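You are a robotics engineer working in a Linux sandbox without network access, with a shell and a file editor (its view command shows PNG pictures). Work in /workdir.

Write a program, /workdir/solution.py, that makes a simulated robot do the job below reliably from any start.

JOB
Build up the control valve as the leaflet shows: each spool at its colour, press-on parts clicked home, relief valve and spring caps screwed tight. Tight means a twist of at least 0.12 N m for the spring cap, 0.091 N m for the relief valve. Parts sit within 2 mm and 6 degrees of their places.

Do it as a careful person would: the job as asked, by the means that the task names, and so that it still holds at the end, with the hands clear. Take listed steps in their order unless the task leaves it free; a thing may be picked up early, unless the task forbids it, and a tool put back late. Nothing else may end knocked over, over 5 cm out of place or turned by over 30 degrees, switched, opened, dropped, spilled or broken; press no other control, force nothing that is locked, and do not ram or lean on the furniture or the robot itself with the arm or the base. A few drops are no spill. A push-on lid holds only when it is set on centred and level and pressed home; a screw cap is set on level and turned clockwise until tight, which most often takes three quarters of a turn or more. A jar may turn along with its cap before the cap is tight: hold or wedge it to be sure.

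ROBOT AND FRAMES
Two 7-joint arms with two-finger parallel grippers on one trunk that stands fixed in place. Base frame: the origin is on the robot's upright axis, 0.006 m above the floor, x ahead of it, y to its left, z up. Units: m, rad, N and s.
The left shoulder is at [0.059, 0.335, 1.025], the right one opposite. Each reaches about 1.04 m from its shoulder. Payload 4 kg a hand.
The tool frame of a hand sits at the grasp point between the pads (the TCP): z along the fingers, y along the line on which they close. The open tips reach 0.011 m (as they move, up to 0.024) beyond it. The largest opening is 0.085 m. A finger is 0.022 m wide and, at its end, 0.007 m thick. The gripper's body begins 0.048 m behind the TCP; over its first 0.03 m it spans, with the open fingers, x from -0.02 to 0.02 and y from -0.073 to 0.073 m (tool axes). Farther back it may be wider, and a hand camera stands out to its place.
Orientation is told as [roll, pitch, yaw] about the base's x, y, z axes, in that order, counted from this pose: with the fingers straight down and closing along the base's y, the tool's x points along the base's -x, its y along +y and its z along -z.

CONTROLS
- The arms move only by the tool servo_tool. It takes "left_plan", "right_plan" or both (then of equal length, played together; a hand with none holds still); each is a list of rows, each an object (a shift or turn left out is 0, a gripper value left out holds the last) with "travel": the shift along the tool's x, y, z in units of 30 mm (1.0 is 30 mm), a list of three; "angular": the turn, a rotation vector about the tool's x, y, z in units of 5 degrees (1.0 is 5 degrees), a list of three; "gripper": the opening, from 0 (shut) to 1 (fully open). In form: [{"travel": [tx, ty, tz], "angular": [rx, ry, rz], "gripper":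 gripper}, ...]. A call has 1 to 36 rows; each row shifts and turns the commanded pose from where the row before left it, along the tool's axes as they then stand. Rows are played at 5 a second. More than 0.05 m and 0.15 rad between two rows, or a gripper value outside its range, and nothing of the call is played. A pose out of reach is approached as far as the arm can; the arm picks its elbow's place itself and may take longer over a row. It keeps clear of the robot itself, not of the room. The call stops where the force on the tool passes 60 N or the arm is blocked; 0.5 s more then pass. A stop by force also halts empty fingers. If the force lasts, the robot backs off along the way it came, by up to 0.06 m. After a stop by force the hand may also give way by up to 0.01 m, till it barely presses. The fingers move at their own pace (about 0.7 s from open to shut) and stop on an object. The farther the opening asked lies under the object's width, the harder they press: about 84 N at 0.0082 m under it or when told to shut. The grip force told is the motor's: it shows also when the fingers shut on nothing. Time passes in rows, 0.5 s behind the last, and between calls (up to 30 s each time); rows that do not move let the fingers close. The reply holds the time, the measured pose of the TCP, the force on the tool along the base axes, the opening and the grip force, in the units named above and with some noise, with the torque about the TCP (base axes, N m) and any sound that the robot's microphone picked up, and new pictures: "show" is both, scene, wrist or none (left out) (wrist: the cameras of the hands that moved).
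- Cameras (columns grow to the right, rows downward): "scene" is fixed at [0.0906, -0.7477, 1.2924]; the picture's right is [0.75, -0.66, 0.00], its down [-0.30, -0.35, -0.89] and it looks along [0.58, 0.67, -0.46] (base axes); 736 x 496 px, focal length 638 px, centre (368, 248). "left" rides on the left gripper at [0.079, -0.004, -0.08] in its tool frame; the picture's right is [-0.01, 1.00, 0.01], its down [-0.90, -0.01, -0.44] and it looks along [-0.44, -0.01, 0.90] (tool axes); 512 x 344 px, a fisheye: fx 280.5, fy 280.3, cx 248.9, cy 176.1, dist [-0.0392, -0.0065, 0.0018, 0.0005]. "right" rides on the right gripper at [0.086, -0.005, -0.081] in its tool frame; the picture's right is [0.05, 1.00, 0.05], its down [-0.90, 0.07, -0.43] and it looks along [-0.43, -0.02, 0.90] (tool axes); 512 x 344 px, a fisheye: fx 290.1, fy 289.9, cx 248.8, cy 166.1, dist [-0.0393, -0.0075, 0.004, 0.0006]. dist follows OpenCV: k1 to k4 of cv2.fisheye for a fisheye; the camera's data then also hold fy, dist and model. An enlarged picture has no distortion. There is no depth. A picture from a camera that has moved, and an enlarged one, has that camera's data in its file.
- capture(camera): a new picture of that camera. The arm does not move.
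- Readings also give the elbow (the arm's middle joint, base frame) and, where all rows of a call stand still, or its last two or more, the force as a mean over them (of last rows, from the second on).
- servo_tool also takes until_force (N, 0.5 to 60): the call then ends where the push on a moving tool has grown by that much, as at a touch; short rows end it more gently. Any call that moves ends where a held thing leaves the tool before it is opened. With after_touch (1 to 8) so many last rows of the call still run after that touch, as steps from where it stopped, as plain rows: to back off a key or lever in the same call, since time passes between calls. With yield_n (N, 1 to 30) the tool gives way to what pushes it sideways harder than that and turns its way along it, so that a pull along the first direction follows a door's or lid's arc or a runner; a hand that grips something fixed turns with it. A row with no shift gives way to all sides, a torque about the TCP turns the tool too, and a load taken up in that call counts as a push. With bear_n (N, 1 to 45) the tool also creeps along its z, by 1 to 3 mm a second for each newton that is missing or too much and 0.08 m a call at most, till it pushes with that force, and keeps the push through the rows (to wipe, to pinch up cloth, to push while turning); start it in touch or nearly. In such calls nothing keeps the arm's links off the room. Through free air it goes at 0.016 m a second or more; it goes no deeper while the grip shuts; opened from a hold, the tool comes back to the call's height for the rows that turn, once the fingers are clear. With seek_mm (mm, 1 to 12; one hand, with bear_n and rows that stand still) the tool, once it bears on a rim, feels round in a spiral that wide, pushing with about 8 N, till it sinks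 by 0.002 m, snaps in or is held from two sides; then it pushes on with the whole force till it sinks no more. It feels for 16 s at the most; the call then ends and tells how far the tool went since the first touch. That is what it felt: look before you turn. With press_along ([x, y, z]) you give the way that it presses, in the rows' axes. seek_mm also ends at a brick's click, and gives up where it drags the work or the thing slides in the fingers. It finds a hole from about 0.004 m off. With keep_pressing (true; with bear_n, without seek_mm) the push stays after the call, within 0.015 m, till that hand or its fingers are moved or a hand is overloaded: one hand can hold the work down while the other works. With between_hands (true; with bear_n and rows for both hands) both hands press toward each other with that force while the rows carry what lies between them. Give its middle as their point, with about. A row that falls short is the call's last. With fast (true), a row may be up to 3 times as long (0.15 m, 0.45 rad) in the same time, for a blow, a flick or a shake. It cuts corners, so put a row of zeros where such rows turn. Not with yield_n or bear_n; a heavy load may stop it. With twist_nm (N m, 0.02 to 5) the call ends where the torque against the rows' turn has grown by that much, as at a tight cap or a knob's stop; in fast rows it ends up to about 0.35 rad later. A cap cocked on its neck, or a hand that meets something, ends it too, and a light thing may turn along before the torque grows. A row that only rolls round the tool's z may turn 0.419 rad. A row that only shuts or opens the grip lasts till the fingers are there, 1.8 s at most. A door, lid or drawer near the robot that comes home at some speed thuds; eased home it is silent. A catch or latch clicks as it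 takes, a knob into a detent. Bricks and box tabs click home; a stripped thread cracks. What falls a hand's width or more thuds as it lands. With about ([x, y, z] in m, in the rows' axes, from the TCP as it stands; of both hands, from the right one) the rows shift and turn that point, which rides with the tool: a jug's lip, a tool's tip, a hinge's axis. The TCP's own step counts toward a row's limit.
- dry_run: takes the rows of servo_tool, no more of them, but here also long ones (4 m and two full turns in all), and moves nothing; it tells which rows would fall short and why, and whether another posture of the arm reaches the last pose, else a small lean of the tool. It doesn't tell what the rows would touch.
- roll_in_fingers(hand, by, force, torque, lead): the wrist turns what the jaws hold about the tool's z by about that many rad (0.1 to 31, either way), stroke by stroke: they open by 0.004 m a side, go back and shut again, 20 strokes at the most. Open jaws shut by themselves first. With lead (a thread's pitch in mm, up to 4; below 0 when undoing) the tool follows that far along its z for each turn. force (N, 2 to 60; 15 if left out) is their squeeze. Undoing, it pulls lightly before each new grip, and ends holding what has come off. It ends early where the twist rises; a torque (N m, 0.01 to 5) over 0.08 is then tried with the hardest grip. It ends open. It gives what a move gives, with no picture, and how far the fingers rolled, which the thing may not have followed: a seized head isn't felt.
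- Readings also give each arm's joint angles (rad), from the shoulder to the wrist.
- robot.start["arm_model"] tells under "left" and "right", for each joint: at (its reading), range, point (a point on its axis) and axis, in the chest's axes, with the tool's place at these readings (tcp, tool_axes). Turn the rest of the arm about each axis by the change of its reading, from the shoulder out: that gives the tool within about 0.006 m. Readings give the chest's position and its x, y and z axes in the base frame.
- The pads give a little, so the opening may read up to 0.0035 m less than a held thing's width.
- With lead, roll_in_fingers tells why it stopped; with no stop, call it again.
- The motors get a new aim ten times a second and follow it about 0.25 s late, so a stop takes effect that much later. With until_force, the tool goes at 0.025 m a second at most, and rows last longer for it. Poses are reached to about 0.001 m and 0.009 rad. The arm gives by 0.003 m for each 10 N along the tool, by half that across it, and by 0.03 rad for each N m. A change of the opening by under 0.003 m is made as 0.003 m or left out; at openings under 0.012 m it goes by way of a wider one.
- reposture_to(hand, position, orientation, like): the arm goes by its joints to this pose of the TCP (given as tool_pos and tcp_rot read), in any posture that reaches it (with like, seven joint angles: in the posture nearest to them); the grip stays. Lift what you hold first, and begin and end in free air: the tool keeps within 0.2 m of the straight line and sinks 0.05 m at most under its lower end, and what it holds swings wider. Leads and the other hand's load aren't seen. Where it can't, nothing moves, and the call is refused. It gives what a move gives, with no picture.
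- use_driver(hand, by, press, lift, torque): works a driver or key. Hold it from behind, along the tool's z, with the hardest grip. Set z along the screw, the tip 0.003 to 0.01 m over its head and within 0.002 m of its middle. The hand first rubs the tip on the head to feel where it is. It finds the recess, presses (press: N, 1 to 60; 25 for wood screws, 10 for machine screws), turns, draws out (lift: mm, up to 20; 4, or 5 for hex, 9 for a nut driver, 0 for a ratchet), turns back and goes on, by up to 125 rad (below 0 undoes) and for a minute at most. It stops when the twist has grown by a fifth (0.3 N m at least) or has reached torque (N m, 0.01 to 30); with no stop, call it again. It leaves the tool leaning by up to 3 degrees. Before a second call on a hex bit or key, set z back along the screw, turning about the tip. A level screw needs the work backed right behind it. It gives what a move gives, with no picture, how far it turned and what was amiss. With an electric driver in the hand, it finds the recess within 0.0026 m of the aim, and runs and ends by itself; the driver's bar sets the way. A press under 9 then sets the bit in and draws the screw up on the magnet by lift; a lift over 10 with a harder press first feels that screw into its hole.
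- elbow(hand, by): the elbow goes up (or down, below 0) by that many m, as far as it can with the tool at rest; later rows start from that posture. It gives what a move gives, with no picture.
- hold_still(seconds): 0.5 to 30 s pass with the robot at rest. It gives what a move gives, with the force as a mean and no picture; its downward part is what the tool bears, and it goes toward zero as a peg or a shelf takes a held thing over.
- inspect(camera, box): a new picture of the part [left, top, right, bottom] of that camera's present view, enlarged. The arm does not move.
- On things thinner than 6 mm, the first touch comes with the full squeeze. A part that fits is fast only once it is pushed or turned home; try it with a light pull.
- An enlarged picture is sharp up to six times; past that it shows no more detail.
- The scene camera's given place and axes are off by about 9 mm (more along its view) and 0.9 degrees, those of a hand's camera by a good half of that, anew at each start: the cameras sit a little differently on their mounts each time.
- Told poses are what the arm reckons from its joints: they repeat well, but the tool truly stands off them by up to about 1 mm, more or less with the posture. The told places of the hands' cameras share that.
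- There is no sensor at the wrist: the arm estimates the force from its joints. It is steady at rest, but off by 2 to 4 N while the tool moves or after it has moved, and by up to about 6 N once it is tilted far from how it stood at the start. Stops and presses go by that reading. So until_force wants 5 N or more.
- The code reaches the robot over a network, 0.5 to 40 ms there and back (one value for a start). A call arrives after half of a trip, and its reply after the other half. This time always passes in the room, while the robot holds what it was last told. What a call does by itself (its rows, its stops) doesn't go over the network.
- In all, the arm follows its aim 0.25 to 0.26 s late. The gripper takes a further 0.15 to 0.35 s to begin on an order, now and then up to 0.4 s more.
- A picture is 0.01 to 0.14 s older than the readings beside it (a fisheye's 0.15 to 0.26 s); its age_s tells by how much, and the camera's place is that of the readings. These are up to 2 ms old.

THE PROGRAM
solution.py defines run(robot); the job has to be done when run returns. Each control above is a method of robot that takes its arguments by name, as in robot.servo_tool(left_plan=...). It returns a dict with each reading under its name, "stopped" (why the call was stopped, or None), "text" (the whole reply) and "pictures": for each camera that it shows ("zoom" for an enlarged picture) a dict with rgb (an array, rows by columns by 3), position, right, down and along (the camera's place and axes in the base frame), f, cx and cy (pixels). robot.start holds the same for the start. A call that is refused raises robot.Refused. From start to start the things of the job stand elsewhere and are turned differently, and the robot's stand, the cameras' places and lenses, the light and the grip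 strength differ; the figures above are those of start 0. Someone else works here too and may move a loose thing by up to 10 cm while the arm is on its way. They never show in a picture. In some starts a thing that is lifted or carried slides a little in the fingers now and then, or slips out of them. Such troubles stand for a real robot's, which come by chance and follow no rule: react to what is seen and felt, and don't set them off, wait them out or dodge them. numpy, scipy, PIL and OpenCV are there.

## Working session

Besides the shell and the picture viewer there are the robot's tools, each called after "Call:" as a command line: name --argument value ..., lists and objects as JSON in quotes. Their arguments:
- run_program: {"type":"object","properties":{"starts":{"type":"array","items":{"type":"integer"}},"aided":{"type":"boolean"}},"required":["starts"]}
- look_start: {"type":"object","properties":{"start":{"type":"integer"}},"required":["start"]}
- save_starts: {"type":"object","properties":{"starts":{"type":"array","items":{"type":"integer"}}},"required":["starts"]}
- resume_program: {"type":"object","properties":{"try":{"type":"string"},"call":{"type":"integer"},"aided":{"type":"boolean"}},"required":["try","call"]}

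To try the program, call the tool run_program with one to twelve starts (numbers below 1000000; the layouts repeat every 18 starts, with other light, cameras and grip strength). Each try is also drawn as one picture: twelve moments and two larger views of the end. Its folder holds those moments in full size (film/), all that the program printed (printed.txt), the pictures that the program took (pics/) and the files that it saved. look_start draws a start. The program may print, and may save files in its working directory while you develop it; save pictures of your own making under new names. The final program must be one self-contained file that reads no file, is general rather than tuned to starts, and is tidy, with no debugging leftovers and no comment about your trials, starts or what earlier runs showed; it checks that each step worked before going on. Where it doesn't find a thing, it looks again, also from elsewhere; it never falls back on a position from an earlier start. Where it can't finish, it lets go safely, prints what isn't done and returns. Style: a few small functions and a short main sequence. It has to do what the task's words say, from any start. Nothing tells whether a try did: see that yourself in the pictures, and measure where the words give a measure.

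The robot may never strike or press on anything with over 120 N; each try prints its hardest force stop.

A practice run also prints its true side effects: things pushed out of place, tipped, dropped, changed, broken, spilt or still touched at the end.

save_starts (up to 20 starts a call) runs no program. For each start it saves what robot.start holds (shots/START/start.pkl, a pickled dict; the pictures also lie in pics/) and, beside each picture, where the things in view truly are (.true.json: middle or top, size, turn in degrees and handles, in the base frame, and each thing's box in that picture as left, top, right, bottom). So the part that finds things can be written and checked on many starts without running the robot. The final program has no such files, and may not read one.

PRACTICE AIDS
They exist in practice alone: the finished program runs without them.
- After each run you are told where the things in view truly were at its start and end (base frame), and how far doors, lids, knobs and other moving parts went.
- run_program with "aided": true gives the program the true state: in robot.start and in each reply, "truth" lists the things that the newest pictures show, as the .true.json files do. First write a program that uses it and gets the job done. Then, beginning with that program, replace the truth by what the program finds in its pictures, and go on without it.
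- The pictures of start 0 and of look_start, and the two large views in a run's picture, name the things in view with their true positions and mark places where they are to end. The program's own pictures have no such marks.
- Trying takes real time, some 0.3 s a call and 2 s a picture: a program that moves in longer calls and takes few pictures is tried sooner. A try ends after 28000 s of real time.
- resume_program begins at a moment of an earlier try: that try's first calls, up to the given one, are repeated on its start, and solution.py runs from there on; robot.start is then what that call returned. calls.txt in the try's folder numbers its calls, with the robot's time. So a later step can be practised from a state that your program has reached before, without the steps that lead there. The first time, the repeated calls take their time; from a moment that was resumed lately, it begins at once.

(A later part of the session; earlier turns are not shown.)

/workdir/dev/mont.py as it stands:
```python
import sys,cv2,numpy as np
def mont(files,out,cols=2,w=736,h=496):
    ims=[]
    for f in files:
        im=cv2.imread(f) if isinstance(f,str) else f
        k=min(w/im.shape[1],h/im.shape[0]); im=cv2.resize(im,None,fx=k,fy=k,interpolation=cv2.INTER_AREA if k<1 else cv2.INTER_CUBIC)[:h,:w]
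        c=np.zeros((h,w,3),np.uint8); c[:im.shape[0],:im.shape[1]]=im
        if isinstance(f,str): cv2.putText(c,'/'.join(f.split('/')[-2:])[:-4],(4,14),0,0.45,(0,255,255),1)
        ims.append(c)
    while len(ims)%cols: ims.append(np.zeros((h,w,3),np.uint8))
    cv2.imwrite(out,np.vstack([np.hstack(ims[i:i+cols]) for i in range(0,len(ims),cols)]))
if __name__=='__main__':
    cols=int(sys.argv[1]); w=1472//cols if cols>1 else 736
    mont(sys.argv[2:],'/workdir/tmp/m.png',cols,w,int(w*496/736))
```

View /workdir/tmp/m.png

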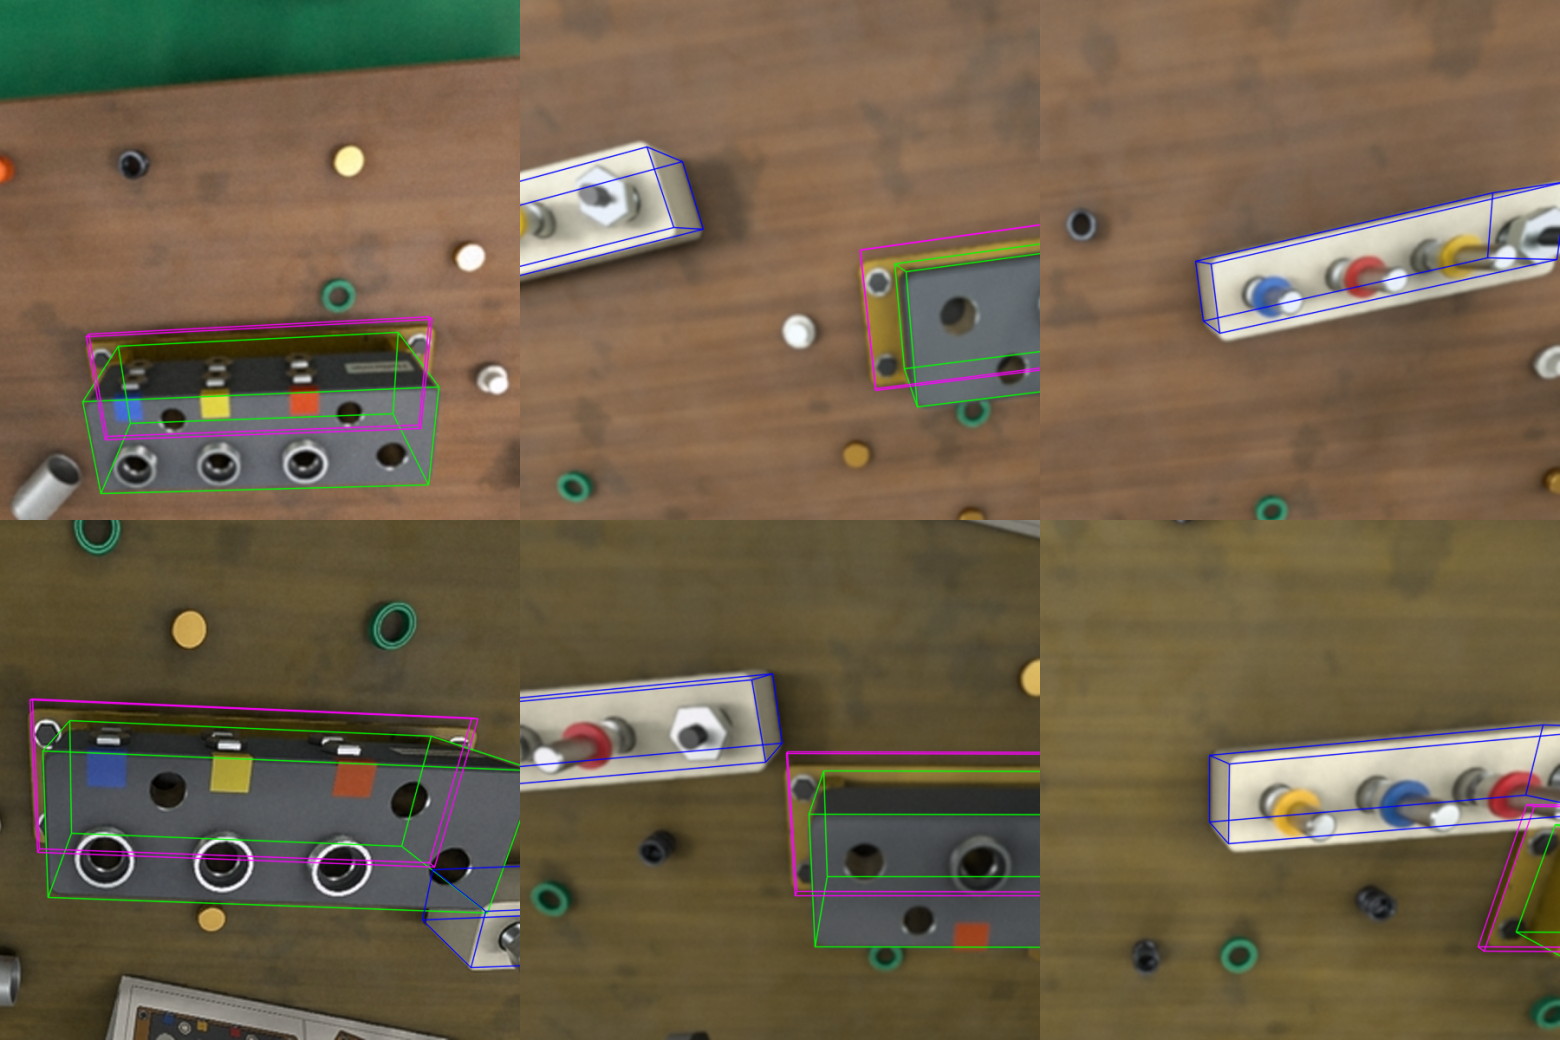

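```bash
cd /workdir && ls -la . src dev tmp | head -120 && cat dev/build.sh
```

```text
.:
total 68
drwxr-xr-x 10 agent agent  4096 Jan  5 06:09 .
drwxr-xr-x 22 root  root   4096 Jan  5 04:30 ..
drwxr-xr-x  2 agent agent  4096 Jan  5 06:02 __pycache__
drwxr-xr-x  2 agent agent  4096 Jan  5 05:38 dev
drwxr-xr-x  2 agent agent  4096 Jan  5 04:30 pics
drwxr-xr-x 28 agent agent  4096 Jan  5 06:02 runs
drwxr-xr-x 40 agent agent  4096 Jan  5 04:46 shots
-rw-r--r--  1 agent agent 22259 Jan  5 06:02 solution.py
drwxr-xr-x  2 agent agent  4096 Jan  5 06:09 src
drwxr-xr-x  3 agent agent  4096 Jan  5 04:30 start0
drwxr-xr-x  2 agent agent  4096 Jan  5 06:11 tmp

dev:
total 32
drwxr-xr-x  2 agent agent 4096 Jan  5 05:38 .
drwxr-xr-x 10 agent agent 4096 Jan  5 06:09 ..
-rw-r--r--  1 agent agent 3201 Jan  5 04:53 base0.py
-rwxr-xr-x  1 agent agent  128 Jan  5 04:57 build.sh
-rw-r--r--  1 agent agent  446 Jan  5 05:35 film.py
-rw-r--r--  1 agent agent 2595 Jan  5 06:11 lib.py
-rwxr-xr-x  1 agent agent  249 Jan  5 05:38 log.sh
-rw-r--r--  1 agent agent  795 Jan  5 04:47 mont.py

src:
total 52
drwxr-xr-x  2 agent agent 4096 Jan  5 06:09 .
drwxr-xr-x 10 agent agent 4096 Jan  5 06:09 ..
-rw-r--r--  1 agent agent 1084 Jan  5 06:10 a_head.py
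-rw-r--r--  1 agent agent 2414 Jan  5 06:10 a_zdbg.py
-rw-r--r--  1 agent agent 4198 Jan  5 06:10 b_view.py
-rw-r--r--  1 agent agent 8885 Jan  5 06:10 c_hand.py
-rw-r--r--  1 agent agent 5595 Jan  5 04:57 d_valve.py
-rw-r--r--  1 agent agent 4220 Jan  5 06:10 e_parts.py

tmp:
total 11468
drwxr-xr-x  2 agent agent    4096 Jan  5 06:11 .
drwxr-xr-x 10 agent agent    4096 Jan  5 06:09 ..
-rw-r--r--  1 agent agent    2396 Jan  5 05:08 e1.py
-rw-r--r--  1 agent agent    1201 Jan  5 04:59 e2.py
-rw-r--r--  1 agent agent    1130 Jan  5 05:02 e3.py
-rw-r--r--  1 agent agent    1594 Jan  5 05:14 e4.py
-rw-r--r--  1 agent agent    1761 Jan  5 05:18 e5.py
-rw-r--r--  1 agent agent    1886 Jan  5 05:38 e6.py
-rw-r--r--  1 agent agent    3235 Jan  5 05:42 e7.py
-rw-r--r--  1 agent agent    1132 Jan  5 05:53 e8.py
-rw-r--r--  1 agent agent    1605 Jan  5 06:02 e9.py
-rw-r--r--  1 agent agent 1621516 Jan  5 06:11 m.png
-rw-r--r--  1 agent agent 3151788 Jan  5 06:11 m0.png
-rw-r--r--  1 agent agent 3441002 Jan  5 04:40 m1.png
-rw-r--r--  1 agent agent 3434983 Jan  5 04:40 m2.png
-rw-r--r--  1 agent agent    1221 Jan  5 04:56 t1.py
-rw-r--r--  1 agent agent     316 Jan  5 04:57 t2.py
-rw-r--r--  1 agent agent     770 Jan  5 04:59 t3.py
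-rw-r--r--  1 agent agent    1216 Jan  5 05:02 t4.py
-rw-r--r--  1 agent agent    1147 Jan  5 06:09 t5.py
-rw-r--r--  1 agent agent    1094 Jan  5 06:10 t6.py
-rw-r--r--  1 agent agent     692 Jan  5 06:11 t7.py
-rw-r--r--  1 agent agent    1245 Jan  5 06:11 t8.py
-rw-r--r--  1 agent agent    3585 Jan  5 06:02 x.py
-rw-r--r--  1 agent agent    1980 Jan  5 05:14 xlib.py
#!/bin/bash
# build.sh [extra file] : debug build
cd /workdir; cat src/*.py $1 > solution.py; python3 -m py_compile solution.py
```

```bash
cd /workdir && cat src/a_head.py src/a_zdbg.py src/b_view.py src/c_hand.py
```

```text
"""Builds up the control valve in the leaflet's order.

The hand cameras map the bench and are calibrated on the valve body. Each part is then
looked at, picked up, measured in the fingers, fitted by feel and checked.
Lengths of parts are told in mm for a kit of size 1; the kit's true size is measured.
"""
import functools
import itertools
from dataclasses import dataclass, replace

import cv2
import numpy as np
from scipy import ndimage
from scipy.optimize import least_squares
from scipy.spatial.transform import Rotation

UP = np.array([0.0, 0.0, 1.0])
DOWN = np.diag([-1.0, 1.0, -1.0])
TURN = 2 * np.pi


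class Trouble(Exception):
    """A step did not go as it should."""


def heading(angle):
    return np.array([np.cos(angle), np.sin(angle), 0.0])


def unit(v):
    return v / np.linalg.norm(v)


def wrap(angle):
    return (angle + np.pi) % TURN - np.pi


def attitude(yaw, tilt=0.0, roll=0.0):
    """Tool axes: fingers down, tilted about the closing line, rolled sideways, then turned."""
    return Rotation.from_euler("yxz", [tilt, roll, yaw]).as_matrix() @ DOWN


#DBG<
import pickle, time, os
np.set_printoptions(precision=4, suppress=True, linewidth=220)
DBG = {'n': 0, 't': 0, 'calls': 0, 'live': False}
def log(*a):
    if not DBG['live']: return print(*a)
    with open('log.txt', 'a') as f: print(f"#{DBG['calls']} {DBG['t']:.0f}s", *a, file=f)
def say(h, tag):
    r = h.reply
    extra = [l for l in r['text'].split('\n') if not l.startswith(('t:', 'left_', 'right_', 'chest', 'left joints', 'right joints'))]
    log(f"[{tag}] {h.side[0]} p={h.place} a={h.angles.round(3)} F={h.force} Tz={r[h.side+'_wrist_torque'][2]} w={h.width} gf={r[h.side+'_gripper_force']}", *[e[:330] for e in extra])
class Spy:
    def __init__(s, robot):
        s._r = robot; s.start = robot.start; s.Refused = robot.Refused; DBG['live'] = True; DBG['robot'] = s
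    def __getattr__(s, name):
        def call(**kw):
            DBG['calls'] += 1
            r = getattr(s._r, name)(**kw)
            DBG['t'] = r.get('t', DBG['t'])
            if name == 'inspect' and kw['camera'] != 'scene':
                p = dict(r['pictures']['zoom']); p['side'] = kw['camera']; p['truth'] = r.get('truth'); p['rgb'] = None; p.update(DBG.get('extra', {}))
                pickle.dump(p, open(f"c{DBG['calls']:04d}.pkl", 'wb'))
                cv2.imwrite(f"c{DBG['calls']:04d}.png", r['pictures']['zoom']['rgb'][..., ::-1])
            if r.get('truth'): DBG['truth'] = r['truth']
            return r
        return call
def scene_zoom(name, P, half=0.06):
    robot = DBG['robot']
    if 'scene' not in DBG:
        DBG['scene'] = (robot.start.get('pictures') or {}).get('scene') or robot.capture(camera='scene')['pictures']['scene']
    c = DBG['scene']; d = np.array(P) - c['position']; z = d @ c['along']
    u = c['cx'] + c['f'] * (d @ c['right']) / z; v = c['cy'] + c['f'] * (d @ c['down']) / z; h = c['f'] * half / z
    u = np.clip(u, h * 1.48, 736 - h * 1.48); v = np.clip(v, h, 496 - h)
    r = robot.inspect(camera='scene', box=[max(0, int(u - h * 1.48)), max(0, int(v - h)), min(736, int(u + h * 1.48)), min(496, int(v + h))])
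    cv2.imwrite(f"s{DBG['calls']:04d}_{name}.png", r['pictures']['zoom']['rgb'][..., ::-1])
def truth_near(P, name=''):
    T = [t for t in DBG.get('truth', []) if name in t['name']]
    if not T: return None
    t = min(T, key=lambda t: np.linalg.norm(np.array(t['centre']) - P))
    return (t['name'], t['centre'], t['foot_top_z'], t['tilt'], t['yaw'])
#DBG>
# ---------------------------------------------------------------- pictures

class View:
    """An enlarged picture of a hand camera; `mount` corrects the camera's told place."""

    def __init__(self, picture, mount, fingers):
        self.rgb = picture["rgb"]
        self.told_place = np.array(picture["position"])
        self.told_axes = np.array([picture["right"], picture["down"], picture["along"]])
        self.lens = np.array([[picture["f"], 0, picture["cx"] - 0.5],
                              [0, picture["f"], picture["cy"] - 0.5], [0, 0, 1]])
        self.slopes = {}
        self.correct(mount)
        self.free = ~self.cover(fingers)

    def correct(self, mount):
        self.place = self.told_place + mount[:3] @ self.told_axes
        self.matrix = self.lens @ Rotation.from_rotvec(mount[3:]).as_matrix() @ self.told_axes
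        return self

    def pixels(self, points):
        seen = (points - self.place) @ self.matrix.T
        return seen[..., :2] / np.maximum(seen[..., 2:], 1e-3)

    def on_level(self, pixel, z):
        ray = np.linalg.solve(self.matrix, [pixel[0], pixel[1], 1.0])
        return self.place + ray * (z - self.place[2]) / ray[2]

    def cover(self, solids):
        """The pixels that convex solids, each given by its corners, fill."""
        mask = np.zeros(self.rgb.shape[:2], np.uint8)
        for corners in solids:
            at = np.clip(self.pixels(corners), -1e5, 1e5)
            cv2.fillConvexPoly(mask, cv2.convexHull(np.int32(at * 16)), 1, shift=4)
        return mask > 0

    def within(self, mask, points):
        u, v = np.moveaxis(np.int64(np.floor(self.pixels(points) + 1.5)), -1, 0)
        return np.pad(mask, 1)[np.clip(v, 0, mask.shape[0] + 1), np.clip(u, 0, mask.shape[1] + 1)]

    def shows(self, points):
        return self.within(self.free, points)

    def colours(self, points):
        at = self.pixels(points).astype(np.float32)
        flat = at.reshape(-1, at.shape[-2], 2)
        found = cv2.remap(self.rgb.astype(np.float32), flat, None, cv2.INTER_LINEAR, borderMode=cv2.BORDER_REPLICATE)
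        return found.reshape(at.shape[:-1] + (3,))

    def scale(self, point):
        """Pixels to the metre at that point."""
        return self.lens[0, 0] / ((point - self.place) @ self.matrix[2])

    def edges(self, points, runs, blur):
        """How clearly, from 0 to 1, an edge passes each point in the direction given."""
        if not points.size:
            return np.zeros(points.shape[:-1])
        sigma = 2 ** round(np.log2(max(1.0, blur * self.scale(points[0, 0]))))
        if sigma not in self.slopes:
            smooth = cv2.GaussianBlur(np.log(np.float32(self.rgb) + 30), (0, 0), sigma)
            self.slopes[sigma] = [cv2.Sobel(smooth, -1, dx, 1 - dx, scale=sigma / 8) for dx in (1, 0)]
        at = self.pixels(points)
        run = self.pixels(points + 1e-4 * runs) - at
        run /= np.linalg.norm(run, axis=-1, keepdims=True) + 1e-9
        du, dv = (cv2.remap(slope, np.float32(at), None, cv2.INTER_LINEAR) for slope in self.slopes[sigma])
        across = np.linalg.norm(du * run[..., 1:] - dv * run[..., :1], axis=-1)
        along = np.linalg.norm(du * run[..., :1] + dv * run[..., 1:], axis=-1)
        return across / (across + 2 * along + 0.1)


def hsv(rgb):
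    """Hue in degrees, saturation 0 to 1 and value 0 to 255."""
    flat = cv2.cvtColor(np.float32(rgb).reshape(-1, 1, 3), cv2.COLOR_RGB2HSV)
    return np.moveaxis(flat.reshape(np.shape(rgb)), -1, 0)


def paints(rgb):
    """Masks of the three colours that tell the spools apart."""
    hue, saturation, value = hsv(rgb)
    vivid = (saturation > 0.4) & (value > 60)
    return {"red": vivid & ((hue > 315) | (hue < 22)), "yellow": vivid & (hue > 27) & (hue < 75),
            "blue": vivid & (hue > 183) & (hue < 255)}


def blobs(mask, least, most):
    """Middle and mask of each patch whose area lies between the bounds."""
    count, labels, stats, middles = cv2.connectedComponentsWithStats(np.uint8(mask))
    return [(middles[i], labels == i) for i in range(1, count) if least < stats[i, 4] < most]


def level_grid(xs, ys, z):
    return np.stack(np.broadcast_arrays(xs[:, None], ys[None, :], z), -1)


# ---------------------------------------------------------------- arms

UPPER_ARM, FOREARM, WRIST_TO_TCP = 0.4208, 0.3143, 0.3096
REACH = 0.728
OPEN = 0.085
GIVE = 0.0006


def tip_length(width):
    """How far the fingertips stand beyond the TCP at this opening."""
    return np.sqrt(0.0572 ** 2 - (width / 2 - 0.0052) ** 2) - 0.0329


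def finger_boxes(width):
    """Both fingers as boxes: x, y and z ranges in the tool's axes."""
    pad, tip = 500 * width, 1000 * tip_length(width)
    one = np.array([[(-11.5, 11.5), (pad, pad + 7.5), (tip - 38, tip)],
                    [(-11, 11), (pad + 7, pad + 14), (tip - 45, tip - 7)],
                    [(-20, 20), (pad + 1, pad + 14), (-48, tip - 38)],
                    [(-14, 14), (pad + 14, pad + 33), (-60, tip - 33)],
                    [(-14, 14), (30, 66 + pad / 6), (-95, -48)]]) / 1000
    return np.vstack([one, one * [[1], [-1], [1]]])


WRIST_BOXES = np.array([[(-20, 20), (-30, 30), (-80, -48)], [(-46, 46), (-24, 24), (-360, -80)],
                        [(-28, 28), (-46, 46), (-360, -80)], [(-55, -33), (-22, 22), (-118, -73)],
                        [(68, 110), (-22, 18), (-105, -65)], [(40, 70), (-15, 15), (-125, -88)],
                        [(40, 95), (-50, 50), (-190, -125)]]) / 1000


def corners(box):
    return np.array(list(itertools.product(*box)))


@functools.cache
def hand_points(width):
    """Points on those faces of the hand that can face the bench."""
    clouds = []
    for box in np.vstack([finger_boxes(width), WRIST_BOXES]):
        cloud = corners([np.linspace(a, b, int(abs(b - a) / 0.013) + 2) for a, b in box])
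        clouds.append(cloud[np.isin(cloud[:, 0], box[0]) | (cloud[:, 2] == box[2, 1])])
    return np.vstack(clouds)


class Hand:
    """One arm. A pose is a place of the TCP and the angles (yaw, tilt, roll) of `attitude`."""

    def __init__(self, robot, side):
        self.robot, self.side = robot, side
        self.sign = 1 if side == "left" else -1
        self.shoulder = np.array([0.06, 0.33 * self.sign, robot.start["chest position"][2]])
        self.mount = np.zeros(6)
        self.read(robot.start)
        self.aim = self.place, self.angles
        self.fisheye = robot.capture(camera=side)["pictures"][side]
        self.camera_place = (self.fisheye["position"] - self.place) @ self.axes
        self.camera_axes = np.array([self.fisheye[way] for way in ("right", "down", "along")]) @ self.axes

    def read(self, reply):
        self.reply = reply
        self.place = np.array(reply[self.side + "_tool_pos"])
        turned = Rotation.from_euler("xyz", reply[self.side + "_tcp_rot"])
        self.axes = turned.as_matrix() @ DOWN
        self.force = np.array(reply[self.side + "_force"])
        self.width = reply[self.side + "_gripper_width"]
        tilt, roll, yaw = turned.as_euler("yxz")
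        spin = -self.sign * reply[self.side + "_joint angles"][6]
        self.angles = np.array([self.unwound(self.place, yaw, spin), tilt, roll])
        return reply

    def unwound(self, place, yaw, spin):
        """The yaw, counted so that moving between two yaws never crosses the last joint's stop."""
        out = place - self.shoulder
        near = np.arctan2(out[1], out[0]) + np.pi + spin
        return near + wrap(yaw - near)

    def posture(self, place, axes):
        """Stretch of the arm, bend of the wrist and angle of the last joint, with the elbow up."""
        out = place - WRIST_TO_TCP * axes[:, 2] - self.shoulder
        stretch = np.linalg.norm(out)
        droop = np.arccos(np.clip((stretch ** 2 + FOREARM ** 2 - UPPER_ARM ** 2) / (2 * stretch * FOREARM), -1, 1))
        rise = np.arcsin(out[2] / stretch) - droop
        forearm = (np.cos(rise) * unit(out * [1, 1, 0]) + np.sin(rise) * UP) @ axes
        return stretch, np.arccos(forearm[2]), np.arctan2(forearm[1], forearm[0])

    def reaches(self, place, axes):
        stretch, bend, spin = self.posture(place, axes)
        return 0.3 < stretch < REACH and 0.4 < bend < 1.95 and abs(spin) < 2.75

    def within_reach(self, place, axes):
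        """The place, drawn level toward the shoulder as far as the arm's length asks."""
        out = place - WRIST_TO_TCP * axes[:, 2] - self.shoulder
        level = out * [1, 1, 0]
        excess = np.linalg.norm(level) - np.sqrt(REACH ** 2 - out[2] ** 2) + 1e-4
        return place - unit(level) * max(excess, 0)

    def goal_angles(self, place, angles):
        spin = self.posture(place, attitude(*angles))[2]
        return np.array([self.unwound(place, angles[0], spin), *angles[1:]])

    def rows(self, way, step=0.04):
        """Rows that lead through the poses of `way`."""
        place, angles = self.aim
        axes, rows = attitude(*angles), []
        for goal, goal_angles in way:
            shift, swing = goal - place, goal_angles - angles
            count = int(max(np.linalg.norm(shift) / step, np.abs(swing).sum() / 0.14)) + 1
            for i in range(1, count + 1):
                after = attitude(*(angles + swing * i / count))
                turn = Rotation.from_matrix(axes.T @ after).as_rotvec(degrees=True)
                rows.append({"travel": list(shift @ axes / count / 0.03), "angular": list(turn / 5)})
                axes = after
            place, angles = goal, goal_angles
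        return rows

    def play(self, rows, **options):
        for first in range(0, len(rows), 36):
            self.read(self.robot.servo_tool(**{self.side + "_plan": rows[first:first + 36]}, **options))
            if self.reply["stopped"]:
                break

    def follow(self, way, step=0.04, width=None, settle=False):
        """Moves through free air. Rows count from the arm's aim, which is kept track of here."""
        for _ in range(3):
            rows = self.rows(way, step) + [{}] * (3 * settle)
            if width is not None:
                rows[0]["gripper"] = min(width / OPEN, 1.0)
            self.play(rows)
            place, angles = way[-1]
            miss = np.linalg.norm(self.place - place) + 0.1 * np.linalg.norm(self.angles - angles)
            trust = 0.2 if miss < 0.0028 else 1.0
            self.aim = place + trust * (self.place - place), angles + trust * (self.angles - angles)
            if self.reply["stopped"] or miss > 0.0028 or 'sound' in self.reply['text']: say(self, f'follow miss {miss*1000:.1f}')  #DBG
            if self.reply["stopped"] or miss > 0.04 or np.linalg.norm(self.force) > 12:
                break
            if miss < (0.0028 if settle else 0.01):
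                return
            way = way[-1:]
        raise Trouble(f"the {self.side} arm was stopped on its way")

    def touch(self, shift, force=6.0):
        """Moves by `shift` or until it touches; tells whether it touched."""
        place, angles = self.aim
        self.play(self.rows([(place + shift, angles)], max(0.002, np.linalg.norm(shift) / 35)), until_force=force)
        self.aim = place + unit(shift) * ((self.place - place) @ unit(shift)), angles
        say(self, 'touch')  #DBG
        return bool(self.reply["stopped"])

    def press(self, force, seek=None, rows=8):
        """Pushes straight down, feeling round for a way in if `seek` (mm) is given."""
        options = {"seek_mm": seek} if seek else {}
        self.play([{}] * rows, bear_n=force, press_along=list(-UP @ attitude(*self.aim[1])), **options)
        self.aim = self.place - UP * GIVE * max(self.force[2], 0), self.aim[1]
        say(self, f'press {force} {seek}')  #DBG

    def go(self, place, angles=None, **options):
        self.follow([(place, self.goal_angles(place, self.aim[1] if angles is None else angles))], **options)

    def grip(self, width):
        self.play([{"gripper": float(np.clip(width / OPEN, 0, 1))}])

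    def picture(self, point, radius):
        """An enlarged picture of what lies within `radius` of the point."""
        lens = self.fisheye
        seen = self.camera_axes @ ((point - self.place) @ self.axes - self.camera_place) - self.mount[:3]
        seen[2] = max(seen[2], 0.03)
        ends = (seen[:2] + [[-radius, 0], [radius, 0]]) / seen[2]
        matrix = np.array([[lens["f"], 0, lens["cx"]], [0, lens["fy"], lens["cy"]], [0, 0, 1]])
        (left, v0), (right, v1) = cv2.fisheye.distortPoints(ends[None], matrix, np.array(lens["dist"], float))[0]
        height, width = lens["rgb"].shape[:2]
        row = np.clip((v0 + v1) / 2, 8, height - 8)
        box = [np.clip(left, 0, width - 20), row - 8, np.clip(right, 20, width), row + 8]
        DBG['extra'] = dict(side=self.side, mount=self.mount, place=self.place, axes=self.axes, width=self.width)  #DBG
        reply = self.robot.inspect(camera=self.side, box=[int(round(edge)) for edge in box])
        fingers = [self.place + corners(box) @ self.axes.T for box in finger_boxes(max(self.width - 0.002, 0))]
        return View(reply["pictures"]["zoom"], self.mount, fingers)
```

```bash
cd /workdir && cat src/d_valve.py src/e_parts.py dev/lib.py
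```

```text
# ---------------------------------------------------------------- the valve body

BORES = np.array([[0, 58.0, 0], [0, 0, 0], [0, -58.0, 0]])
MARKS = BORES + [-34.5, 0, 0]
PORTS = np.array([[-33.5, 87.0, 0], [-33.5, -29.0, 0]])
RELIEF_PORT = np.array([0, 116.0, 0])
LANDMARKS = np.vstack([MARKS, PORTS, RELIEF_PORT])
HOLE_RADII = (9.1, 9.1, 10.2)
MARK_HALF = 9.0


@dataclass
class Body:
    """The top face: origin at the middle bore, x away from the marks, y toward the relief port."""
    origin: np.ndarray
    yaw: float
    mm: float
    colours: tuple = ()

    def at(self, local):
        return self.origin + self.mm * Rotation.from_euler("z", self.yaw).apply(
            np.reshape(local, (-1, 3))).reshape(np.shape(local))


def body_likeness(view, body):
    """How much darker the holes are than the grey paint round them."""
    ring = np.array([heading(a) for a in np.arange(8) * TURN / 8])
    holes = LANDMARKS[3:, None]
    if not view.shows(body.at(LANDMARKS)).all():
        return 0.0
    inside = np.median(view.colours(body.at(holes + 4 * ring))[..., 2], 1)
    around = np.median(view.colours(body.at(holes + 15 * ring)), 1)
    if hsv(around)[1].max() > 0.33:
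        return 0.0
    return np.min(1 - inside / (around[:, 2] + 1))


def spot_body(views, z=0.84):
    """A first guess of the body, from its three colour marks in a row."""
    grid = level_grid(np.arange(0.3, 0.9, 0.001), np.arange(-0.45, 0.45, 0.001), z)
    guesses = []
    for view in views:
        shown = view.shows(grid)
        patches = [[(name, grid[int(round(v)), int(round(u))]) for (u, v), _ in
                    blobs(ndimage.binary_opening(mask & shown, iterations=2), 80, 700)]
                   for name, mask in paints(view.colours(grid)).items()]
        for (first, a), (second, b) in itertools.permutations(sum(patches, []), 2):
            for i, j in ((0, 1), (1, 2), (0, 2)):
                mm = np.linalg.norm(a - b) / (BORES[i, 1] - BORES[j, 1])
                if first != second and 0.00085 < mm < 0.0012:
                    body = Body(np.zeros(3), np.arctan2(b[0] - a[0], a[1] - b[1]), mm)
                    body.origin = a - body.at(MARKS[i] - [8, 0, 0])
                    guesses.append((body_likeness(view, body), body))
    likeness, body = max(guesses, key=lambda guess: guess[0], default=(0, None))
    return body if likeness > 0.4 else None


def landmark_outline(index):
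    """Points on a landmark's edge, from the landmark, and their outward normals."""
    if index >= len(MARKS):
        normals = np.array([heading(a) for a in np.arange(48) * TURN / 48])
        return normals * HOLE_RADII[index - len(MARKS)], normals
    run = np.linspace(-1, 1, 12)[:, None]
    points = [run * [0, 6, 0], run * [4, 0, 0] + [-7, MARK_HALF, 0], run * [4, 0, 0] + [-7, -MARK_HALF, 0]]
    return np.vstack(points), np.repeat([[1.0, 0, 0], [0, 1, 0], [0, -1, 0]], 12, 0)


def find_landmark(view, body, index, doubt):
    """The pixel of a mark's back edge or a hole's middle, if it lies within `doubt` mm."""
    edge, normals = landmark_outline(index)
    middle = LANDMARKS[index]
    paint = np.median(view.colours(body.at(level_grid(np.arange(-6, 19, 2), np.arange(-20, 21, 2), 0) + middle)), (0, 1))
    steps = np.arange(-doubt, doubt + 0.1, 0.75)
    shifts = level_grid(steps, steps, 0).reshape(-1, 1, 3)

    def unlike(offset):
        seen = view.colours(body.at(middle + shifts + edge + offset * normals))
        return np.minimum(np.linalg.norm(seen - paint, axis=-1) / np.linalg.norm(paint), 0.4).mean(1)

    contrast = unlike(-1.5) + unlike(-3) - unlike(0.7) - unlike(2.2)
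    middle = middle + shifts[np.argmax(contrast), 0]
    if contrast.max() < 0.3 or not view.shows(body.at(middle + edge + 2 * normals)).all():
        return None
    depth = np.arange(2.5, -2.5, -0.05)
    seen = view.colours(body.at(middle + edge[:, None] + normals[:, None] * depth[:, None]))
    slope = np.linalg.norm(ndimage.gaussian_filter1d(seen, 3, axis=1, order=1), axis=-1)
    peaks = (slope >= ndimage.maximum_filter1d(slope, 9, axis=1)) & (slope > 0.25 * slope.max(1, keepdims=True))
    offsets = depth[np.argmax(peaks, 1)]
    design = np.c_[normals[:, :2], np.ones(len(edge))]
    fit = least_squares(lambda x: design @ x - offsets, np.zeros(3), loss="cauchy", f_scale=0.15)
    if np.median(np.abs(fit.fun)) > 0.3:
        return None
    return view.pixels(body.at(middle + [*fit.x[:2], 0]))


def adjust(views, body, doubt, top=None):
    """Fits the body and the camera's mount to the landmarks seen, and to the height felt."""
    sightings = [(view, index, find_landmark(view, body, index, doubt))
                 for view in views for index in range(len(LANDMARKS))]
    sightings = [sighting for sighting in sightings if sighting[2] is not None]
    if len(sightings) < 12:
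        raise Trouble("the valve body's marks and holes do not show")

    def misfit(x):
        places = Body(x[:3], x[3], x[4] / 1000).at(LANDMARKS)
        for view in views:
            view.correct(x[5:])
        errors = [view.pixels(places[index]) - pixel for view, index, pixel in sightings]
        return np.r_[np.ravel(errors), x[5:8] / 0.01, x[8:] / 0.02, 0 if top is None else (x[2] - top) / 0.0003]

    first = np.r_[body.origin, body.yaw, body.mm * 1000, np.zeros(6)]
    fit = least_squares(misfit, first, loss="soft_l1", x_scale=0.001)
    x = fit.x
    log('adjust', len(sightings), 'rms', np.sqrt(np.mean(fit.fun[:-7] ** 2)).round(2), 'max', np.abs(fit.fun).max().round(2), x[:5], x[5:] * 1000)  #DBG
    return Body(x[:3], x[3], x[4] / 1000), x[5:]


# ---------------------------------------------------------------- the loose parts

@dataclass(frozen=True)
class Kind:
    """A round part. Its profile, from the foot up, and its further edges are (height, radius) pairs."""
    name: str
    tint: str
    profile: tuple
    rings: tuple = ()

    @property
    def length(self):
        return self.profile[-1][0]

    @property
    def radius(self):
        return max(radius for _, radius in self.profile)

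    def radius_at(self, heights):
        return np.interp(heights, *zip(*self.profile), left=0, right=0)


PLUG = Kind("port plug", "pale", ((0, 7.8), (8.2, 8.2), (8.2, 10.9), (10.4, 10.9), (10.4, 7), (22.2, 7), (23, 6.2)))
RELIEF = Kind("relief valve", "dark",
              ((0, 7), (22, 7), (22, 9), (33.6, 9), (33.6, 12.5), (47.6, 12.5), (47.6, 5), (64, 5)))
TAMPER = Kind("tamper cap", "orange", ((0, 8.9), (18.6, 8.9), (20, 7.5)), ((0, 5.3), (14.8, 8.9)))
SEAL = Kind("seal", "green", ((0, 11.8), (10, 11.8)), ((0, 8.3), (10, 8.3), (10, 9.7), (10, 10.6)))
SPOOL = Kind("spool", "pale", ((0, 7.5), (91.8, 7.5), (91.8, 10.3), (97.8, 10.3), (97.8, 5.9), (131, 5.9), (132, 4.9)))
SPRING = Kind("spring", "dark", ((0, 8.8), (24.8, 9.1), (25.8, 8.4)), ((0, 6.9), (25.8, 6.9)))
RETAINER = Kind("retainer", "amber", ((0, 9.9), (11.3, 9.9), (12.1, 9.2)), ((0, 6.2),))
CAP = Kind("spring cap", "pale", ((0, 18.4), (60, 18.4), (61.4, 17)), ((0, 15.6), (57.3, 18.4)))
CIRCLE = np.array([heading(angle) for angle in np.arange(40) * TURN / 40])


@dataclass(eq=False)
class Part:
    """`axis` points from the part's foot to its top; `mm` is the length of one mm of its kind."""
    kind: Kind
    middle: np.ndarray
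    axis: np.ndarray
    mm: float

    def along(self, height):
        return self.middle + self.axis * (height - self.kind.length / 2) * self.mm

    def frame(self, toward):
        front = unit(toward - (toward @ self.axis) * self.axis)
        return np.array([front, np.cross(self.axis, front), self.axis])

    def outline(self, eye):
        """Points on the edges that show from `eye`, and the edges' directions there."""
        frame = self.frame(eye - self.middle)
        eye = frame @ (eye - self.along(0)) / self.mm
        profile = self.kind.profile
        points = [CIRCLE * radius + z * UP for z, radius in profile + self.kind.rings]
        runs = [np.cross(UP, CIRCLE)] * len(points)
        heights = np.arange(0.7, self.kind.length - 1, 1.5)
        radii = self.kind.radius_at(heights)
        forward = np.minimum(radii / eye[0], 1)
        for side in (-1, 1):
            points.append(np.c_[radii * forward, side * radii * np.sqrt(1 - forward ** 2), heights])
            runs.append(np.tile(UP, (len(heights), 1)))
        points, runs = np.vstack(points), np.vstack(runs)
        rays = points + (eye - points) / np.linalg.norm(eye) * np.geomspace(0.6, 60, 14)[:, None, None]
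        hidden = np.any(np.hypot(rays[..., 0], rays[..., 1]) < self.kind.radius_at(rays[..., 2]) - 0.1, 0)
        return self.along(0) + self.mm * points[~hidden] @ frame, runs[~hidden] @ frame


def fit_edges(views, part, shifts, spin=None, span=0.004):
    """Shifts and spins the part till its edges lie on those of the pictures; also tells how well."""
    steps = np.array(list(itertools.product(range(-2, 3), repeat=len(shifts) + (spin is not None))))
    lever = max(part.kind.length / 2, part.kind.radius) * part.mm
    for step in span / 2 ** np.arange(1, np.log2(span / 0.00008)):
        moves = step * steps[:, :len(shifts)] @ np.array(shifts)
        turns = Rotation.from_rotvec(step / lever * steps[:, -1:] * (np.zeros(3) if spin is None else spin)).as_matrix()
        strengths = []
        for view in views:
            points, runs = part.outline(view.place)
            shown = view.shows(points)
            points = (points[shown] - part.middle) @ turns.transpose(0, 2, 1) + part.middle + moves[:, None]
            strengths.append(view.edges(points, runs[shown] @ turns.transpose(0, 2, 1), 0.5 * step))
        strengths = np.hstack(strengths)
        best = np.argmax(strengths.sum(1))
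        part = replace(part, middle=part.middle + moves[best], axis=turns[best] @ part.axis)
    return part, strengths[best]


import glob,pickle,sys,os,json,time
sys.path.insert(0,'/workdir/dev')
from mont import mont
exec(compile(''.join(open(f).read() for f in sorted(glob.glob('/workdir/src/*.py'))),'sol','exec'))
np.set_printoptions(precision=4, suppress=True, linewidth=200)
def load(f): return pickle.load(open(f,'rb'))
def told_mount(start,side):
    S=load(f'/workdir/shots/{start}/start.pkl'); c=S['pictures'][side]; A=Rotation.from_euler('xyz',S[side+'_tcp_rot']).as_matrix()@DOWN
    return (np.array(c['position'])-S[side+'_tool_pos'])@A, np.array([c[w] for w in ('right','down','along')])@A
def lv(f,m=None,width=0.085,side=None):
    p=load(f)
    if p['rgb'] is None: p['rgb']=cv2.imread(f[:-3]+'png')[...,::-1].copy()
    side=p.get('side',side)
    if 'place' not in p:
        cp,ca=told_mount(int(f.split('_start')[1].split('/')[0]),side)
        p['axes']=np.array([p[w] for w in ('right','down','along')]).T@ca; p['place']=np.array(p['position'])-p['axes']@cp; p['width']=width
    if m is None: m=p.get('mount',np.zeros(6))
    if isinstance(m,dict): m=m[side]
    v=View(p,m,[p['place']+corners(b)@p['axes'].T for b in finger_boxes(max(p['width']-0.002,0))]); v.side=side; v.truth=p.get('truth'); v.file=f; v.tcp=p['place']; v.axes=p['axes']; v.width=p['width']
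    return v
KIND={'port plug':PLUG,'relief valve':RELIEF,'tamper cap':TAMPER,'spool seal':SEAL,'centring spring':SPRING,'spring retainer':RETAINER,'spring cap':CAP}
def kind_of(n): return SPOOL if 'collared' in n else KIND.get(n)
def overlay(v,part,size=380,text='',pad=1.25):
    pts=part.outline(v.place)[0]; px=v.pixels(pts); c=(px.max(0)+px.min(0))/2; r=max((px.max(0)-px.min(0)).max()/2*pad,8); k=size/2/r
    M=np.array([[k,0,size/2-k*c[0]],[0,k,size/2-k*c[1]]])
    im=cv2.warpAffine(v.rgb[...,::-1].copy(),M,(size,size),flags=cv2.INTER_CUBIC)
    m=cv2.warpAffine(np.uint8(v.free),M,(size,size),borderValue=1); im[cv2.morphologyEx(m,cv2.MORPH_GRADIENT,np.ones((2,2),np.uint8))>0]=(0,255,0)
    for p,s in zip(px,v.shows(pts)):
        q=M@[*p,1]; cv2.circle(im,(int(q[0]*16),int(q[1]*16)),16,(255,0,255) if s else (0,255,255),-1,cv2.LINE_AA,4)
    for i,t in enumerate(text.split('\n')): cv2.putText(im,t,(3,13+14*i),0,0.42,(255,255,0),1)
    return im
def old_survey(st):
    if st in (0,4):
        d=f'/workdir/runs/011_start{st}/'; cal=load(d+'cal.pkl'); M={s:cal[s][3] for s in cal}
        return [lv(f,M) for f in sorted(glob.glob(d+'c0*.pkl'))[:8]]
    d=glob.glob(f'/workdir/runs/00[67]_start{st}/')[0]
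    return [lv(d+f'v{i}.pkl',side='right' if load(d+f'v{i}.pkl')['position'][1]<0 else 'left') for i in range(8)]
```

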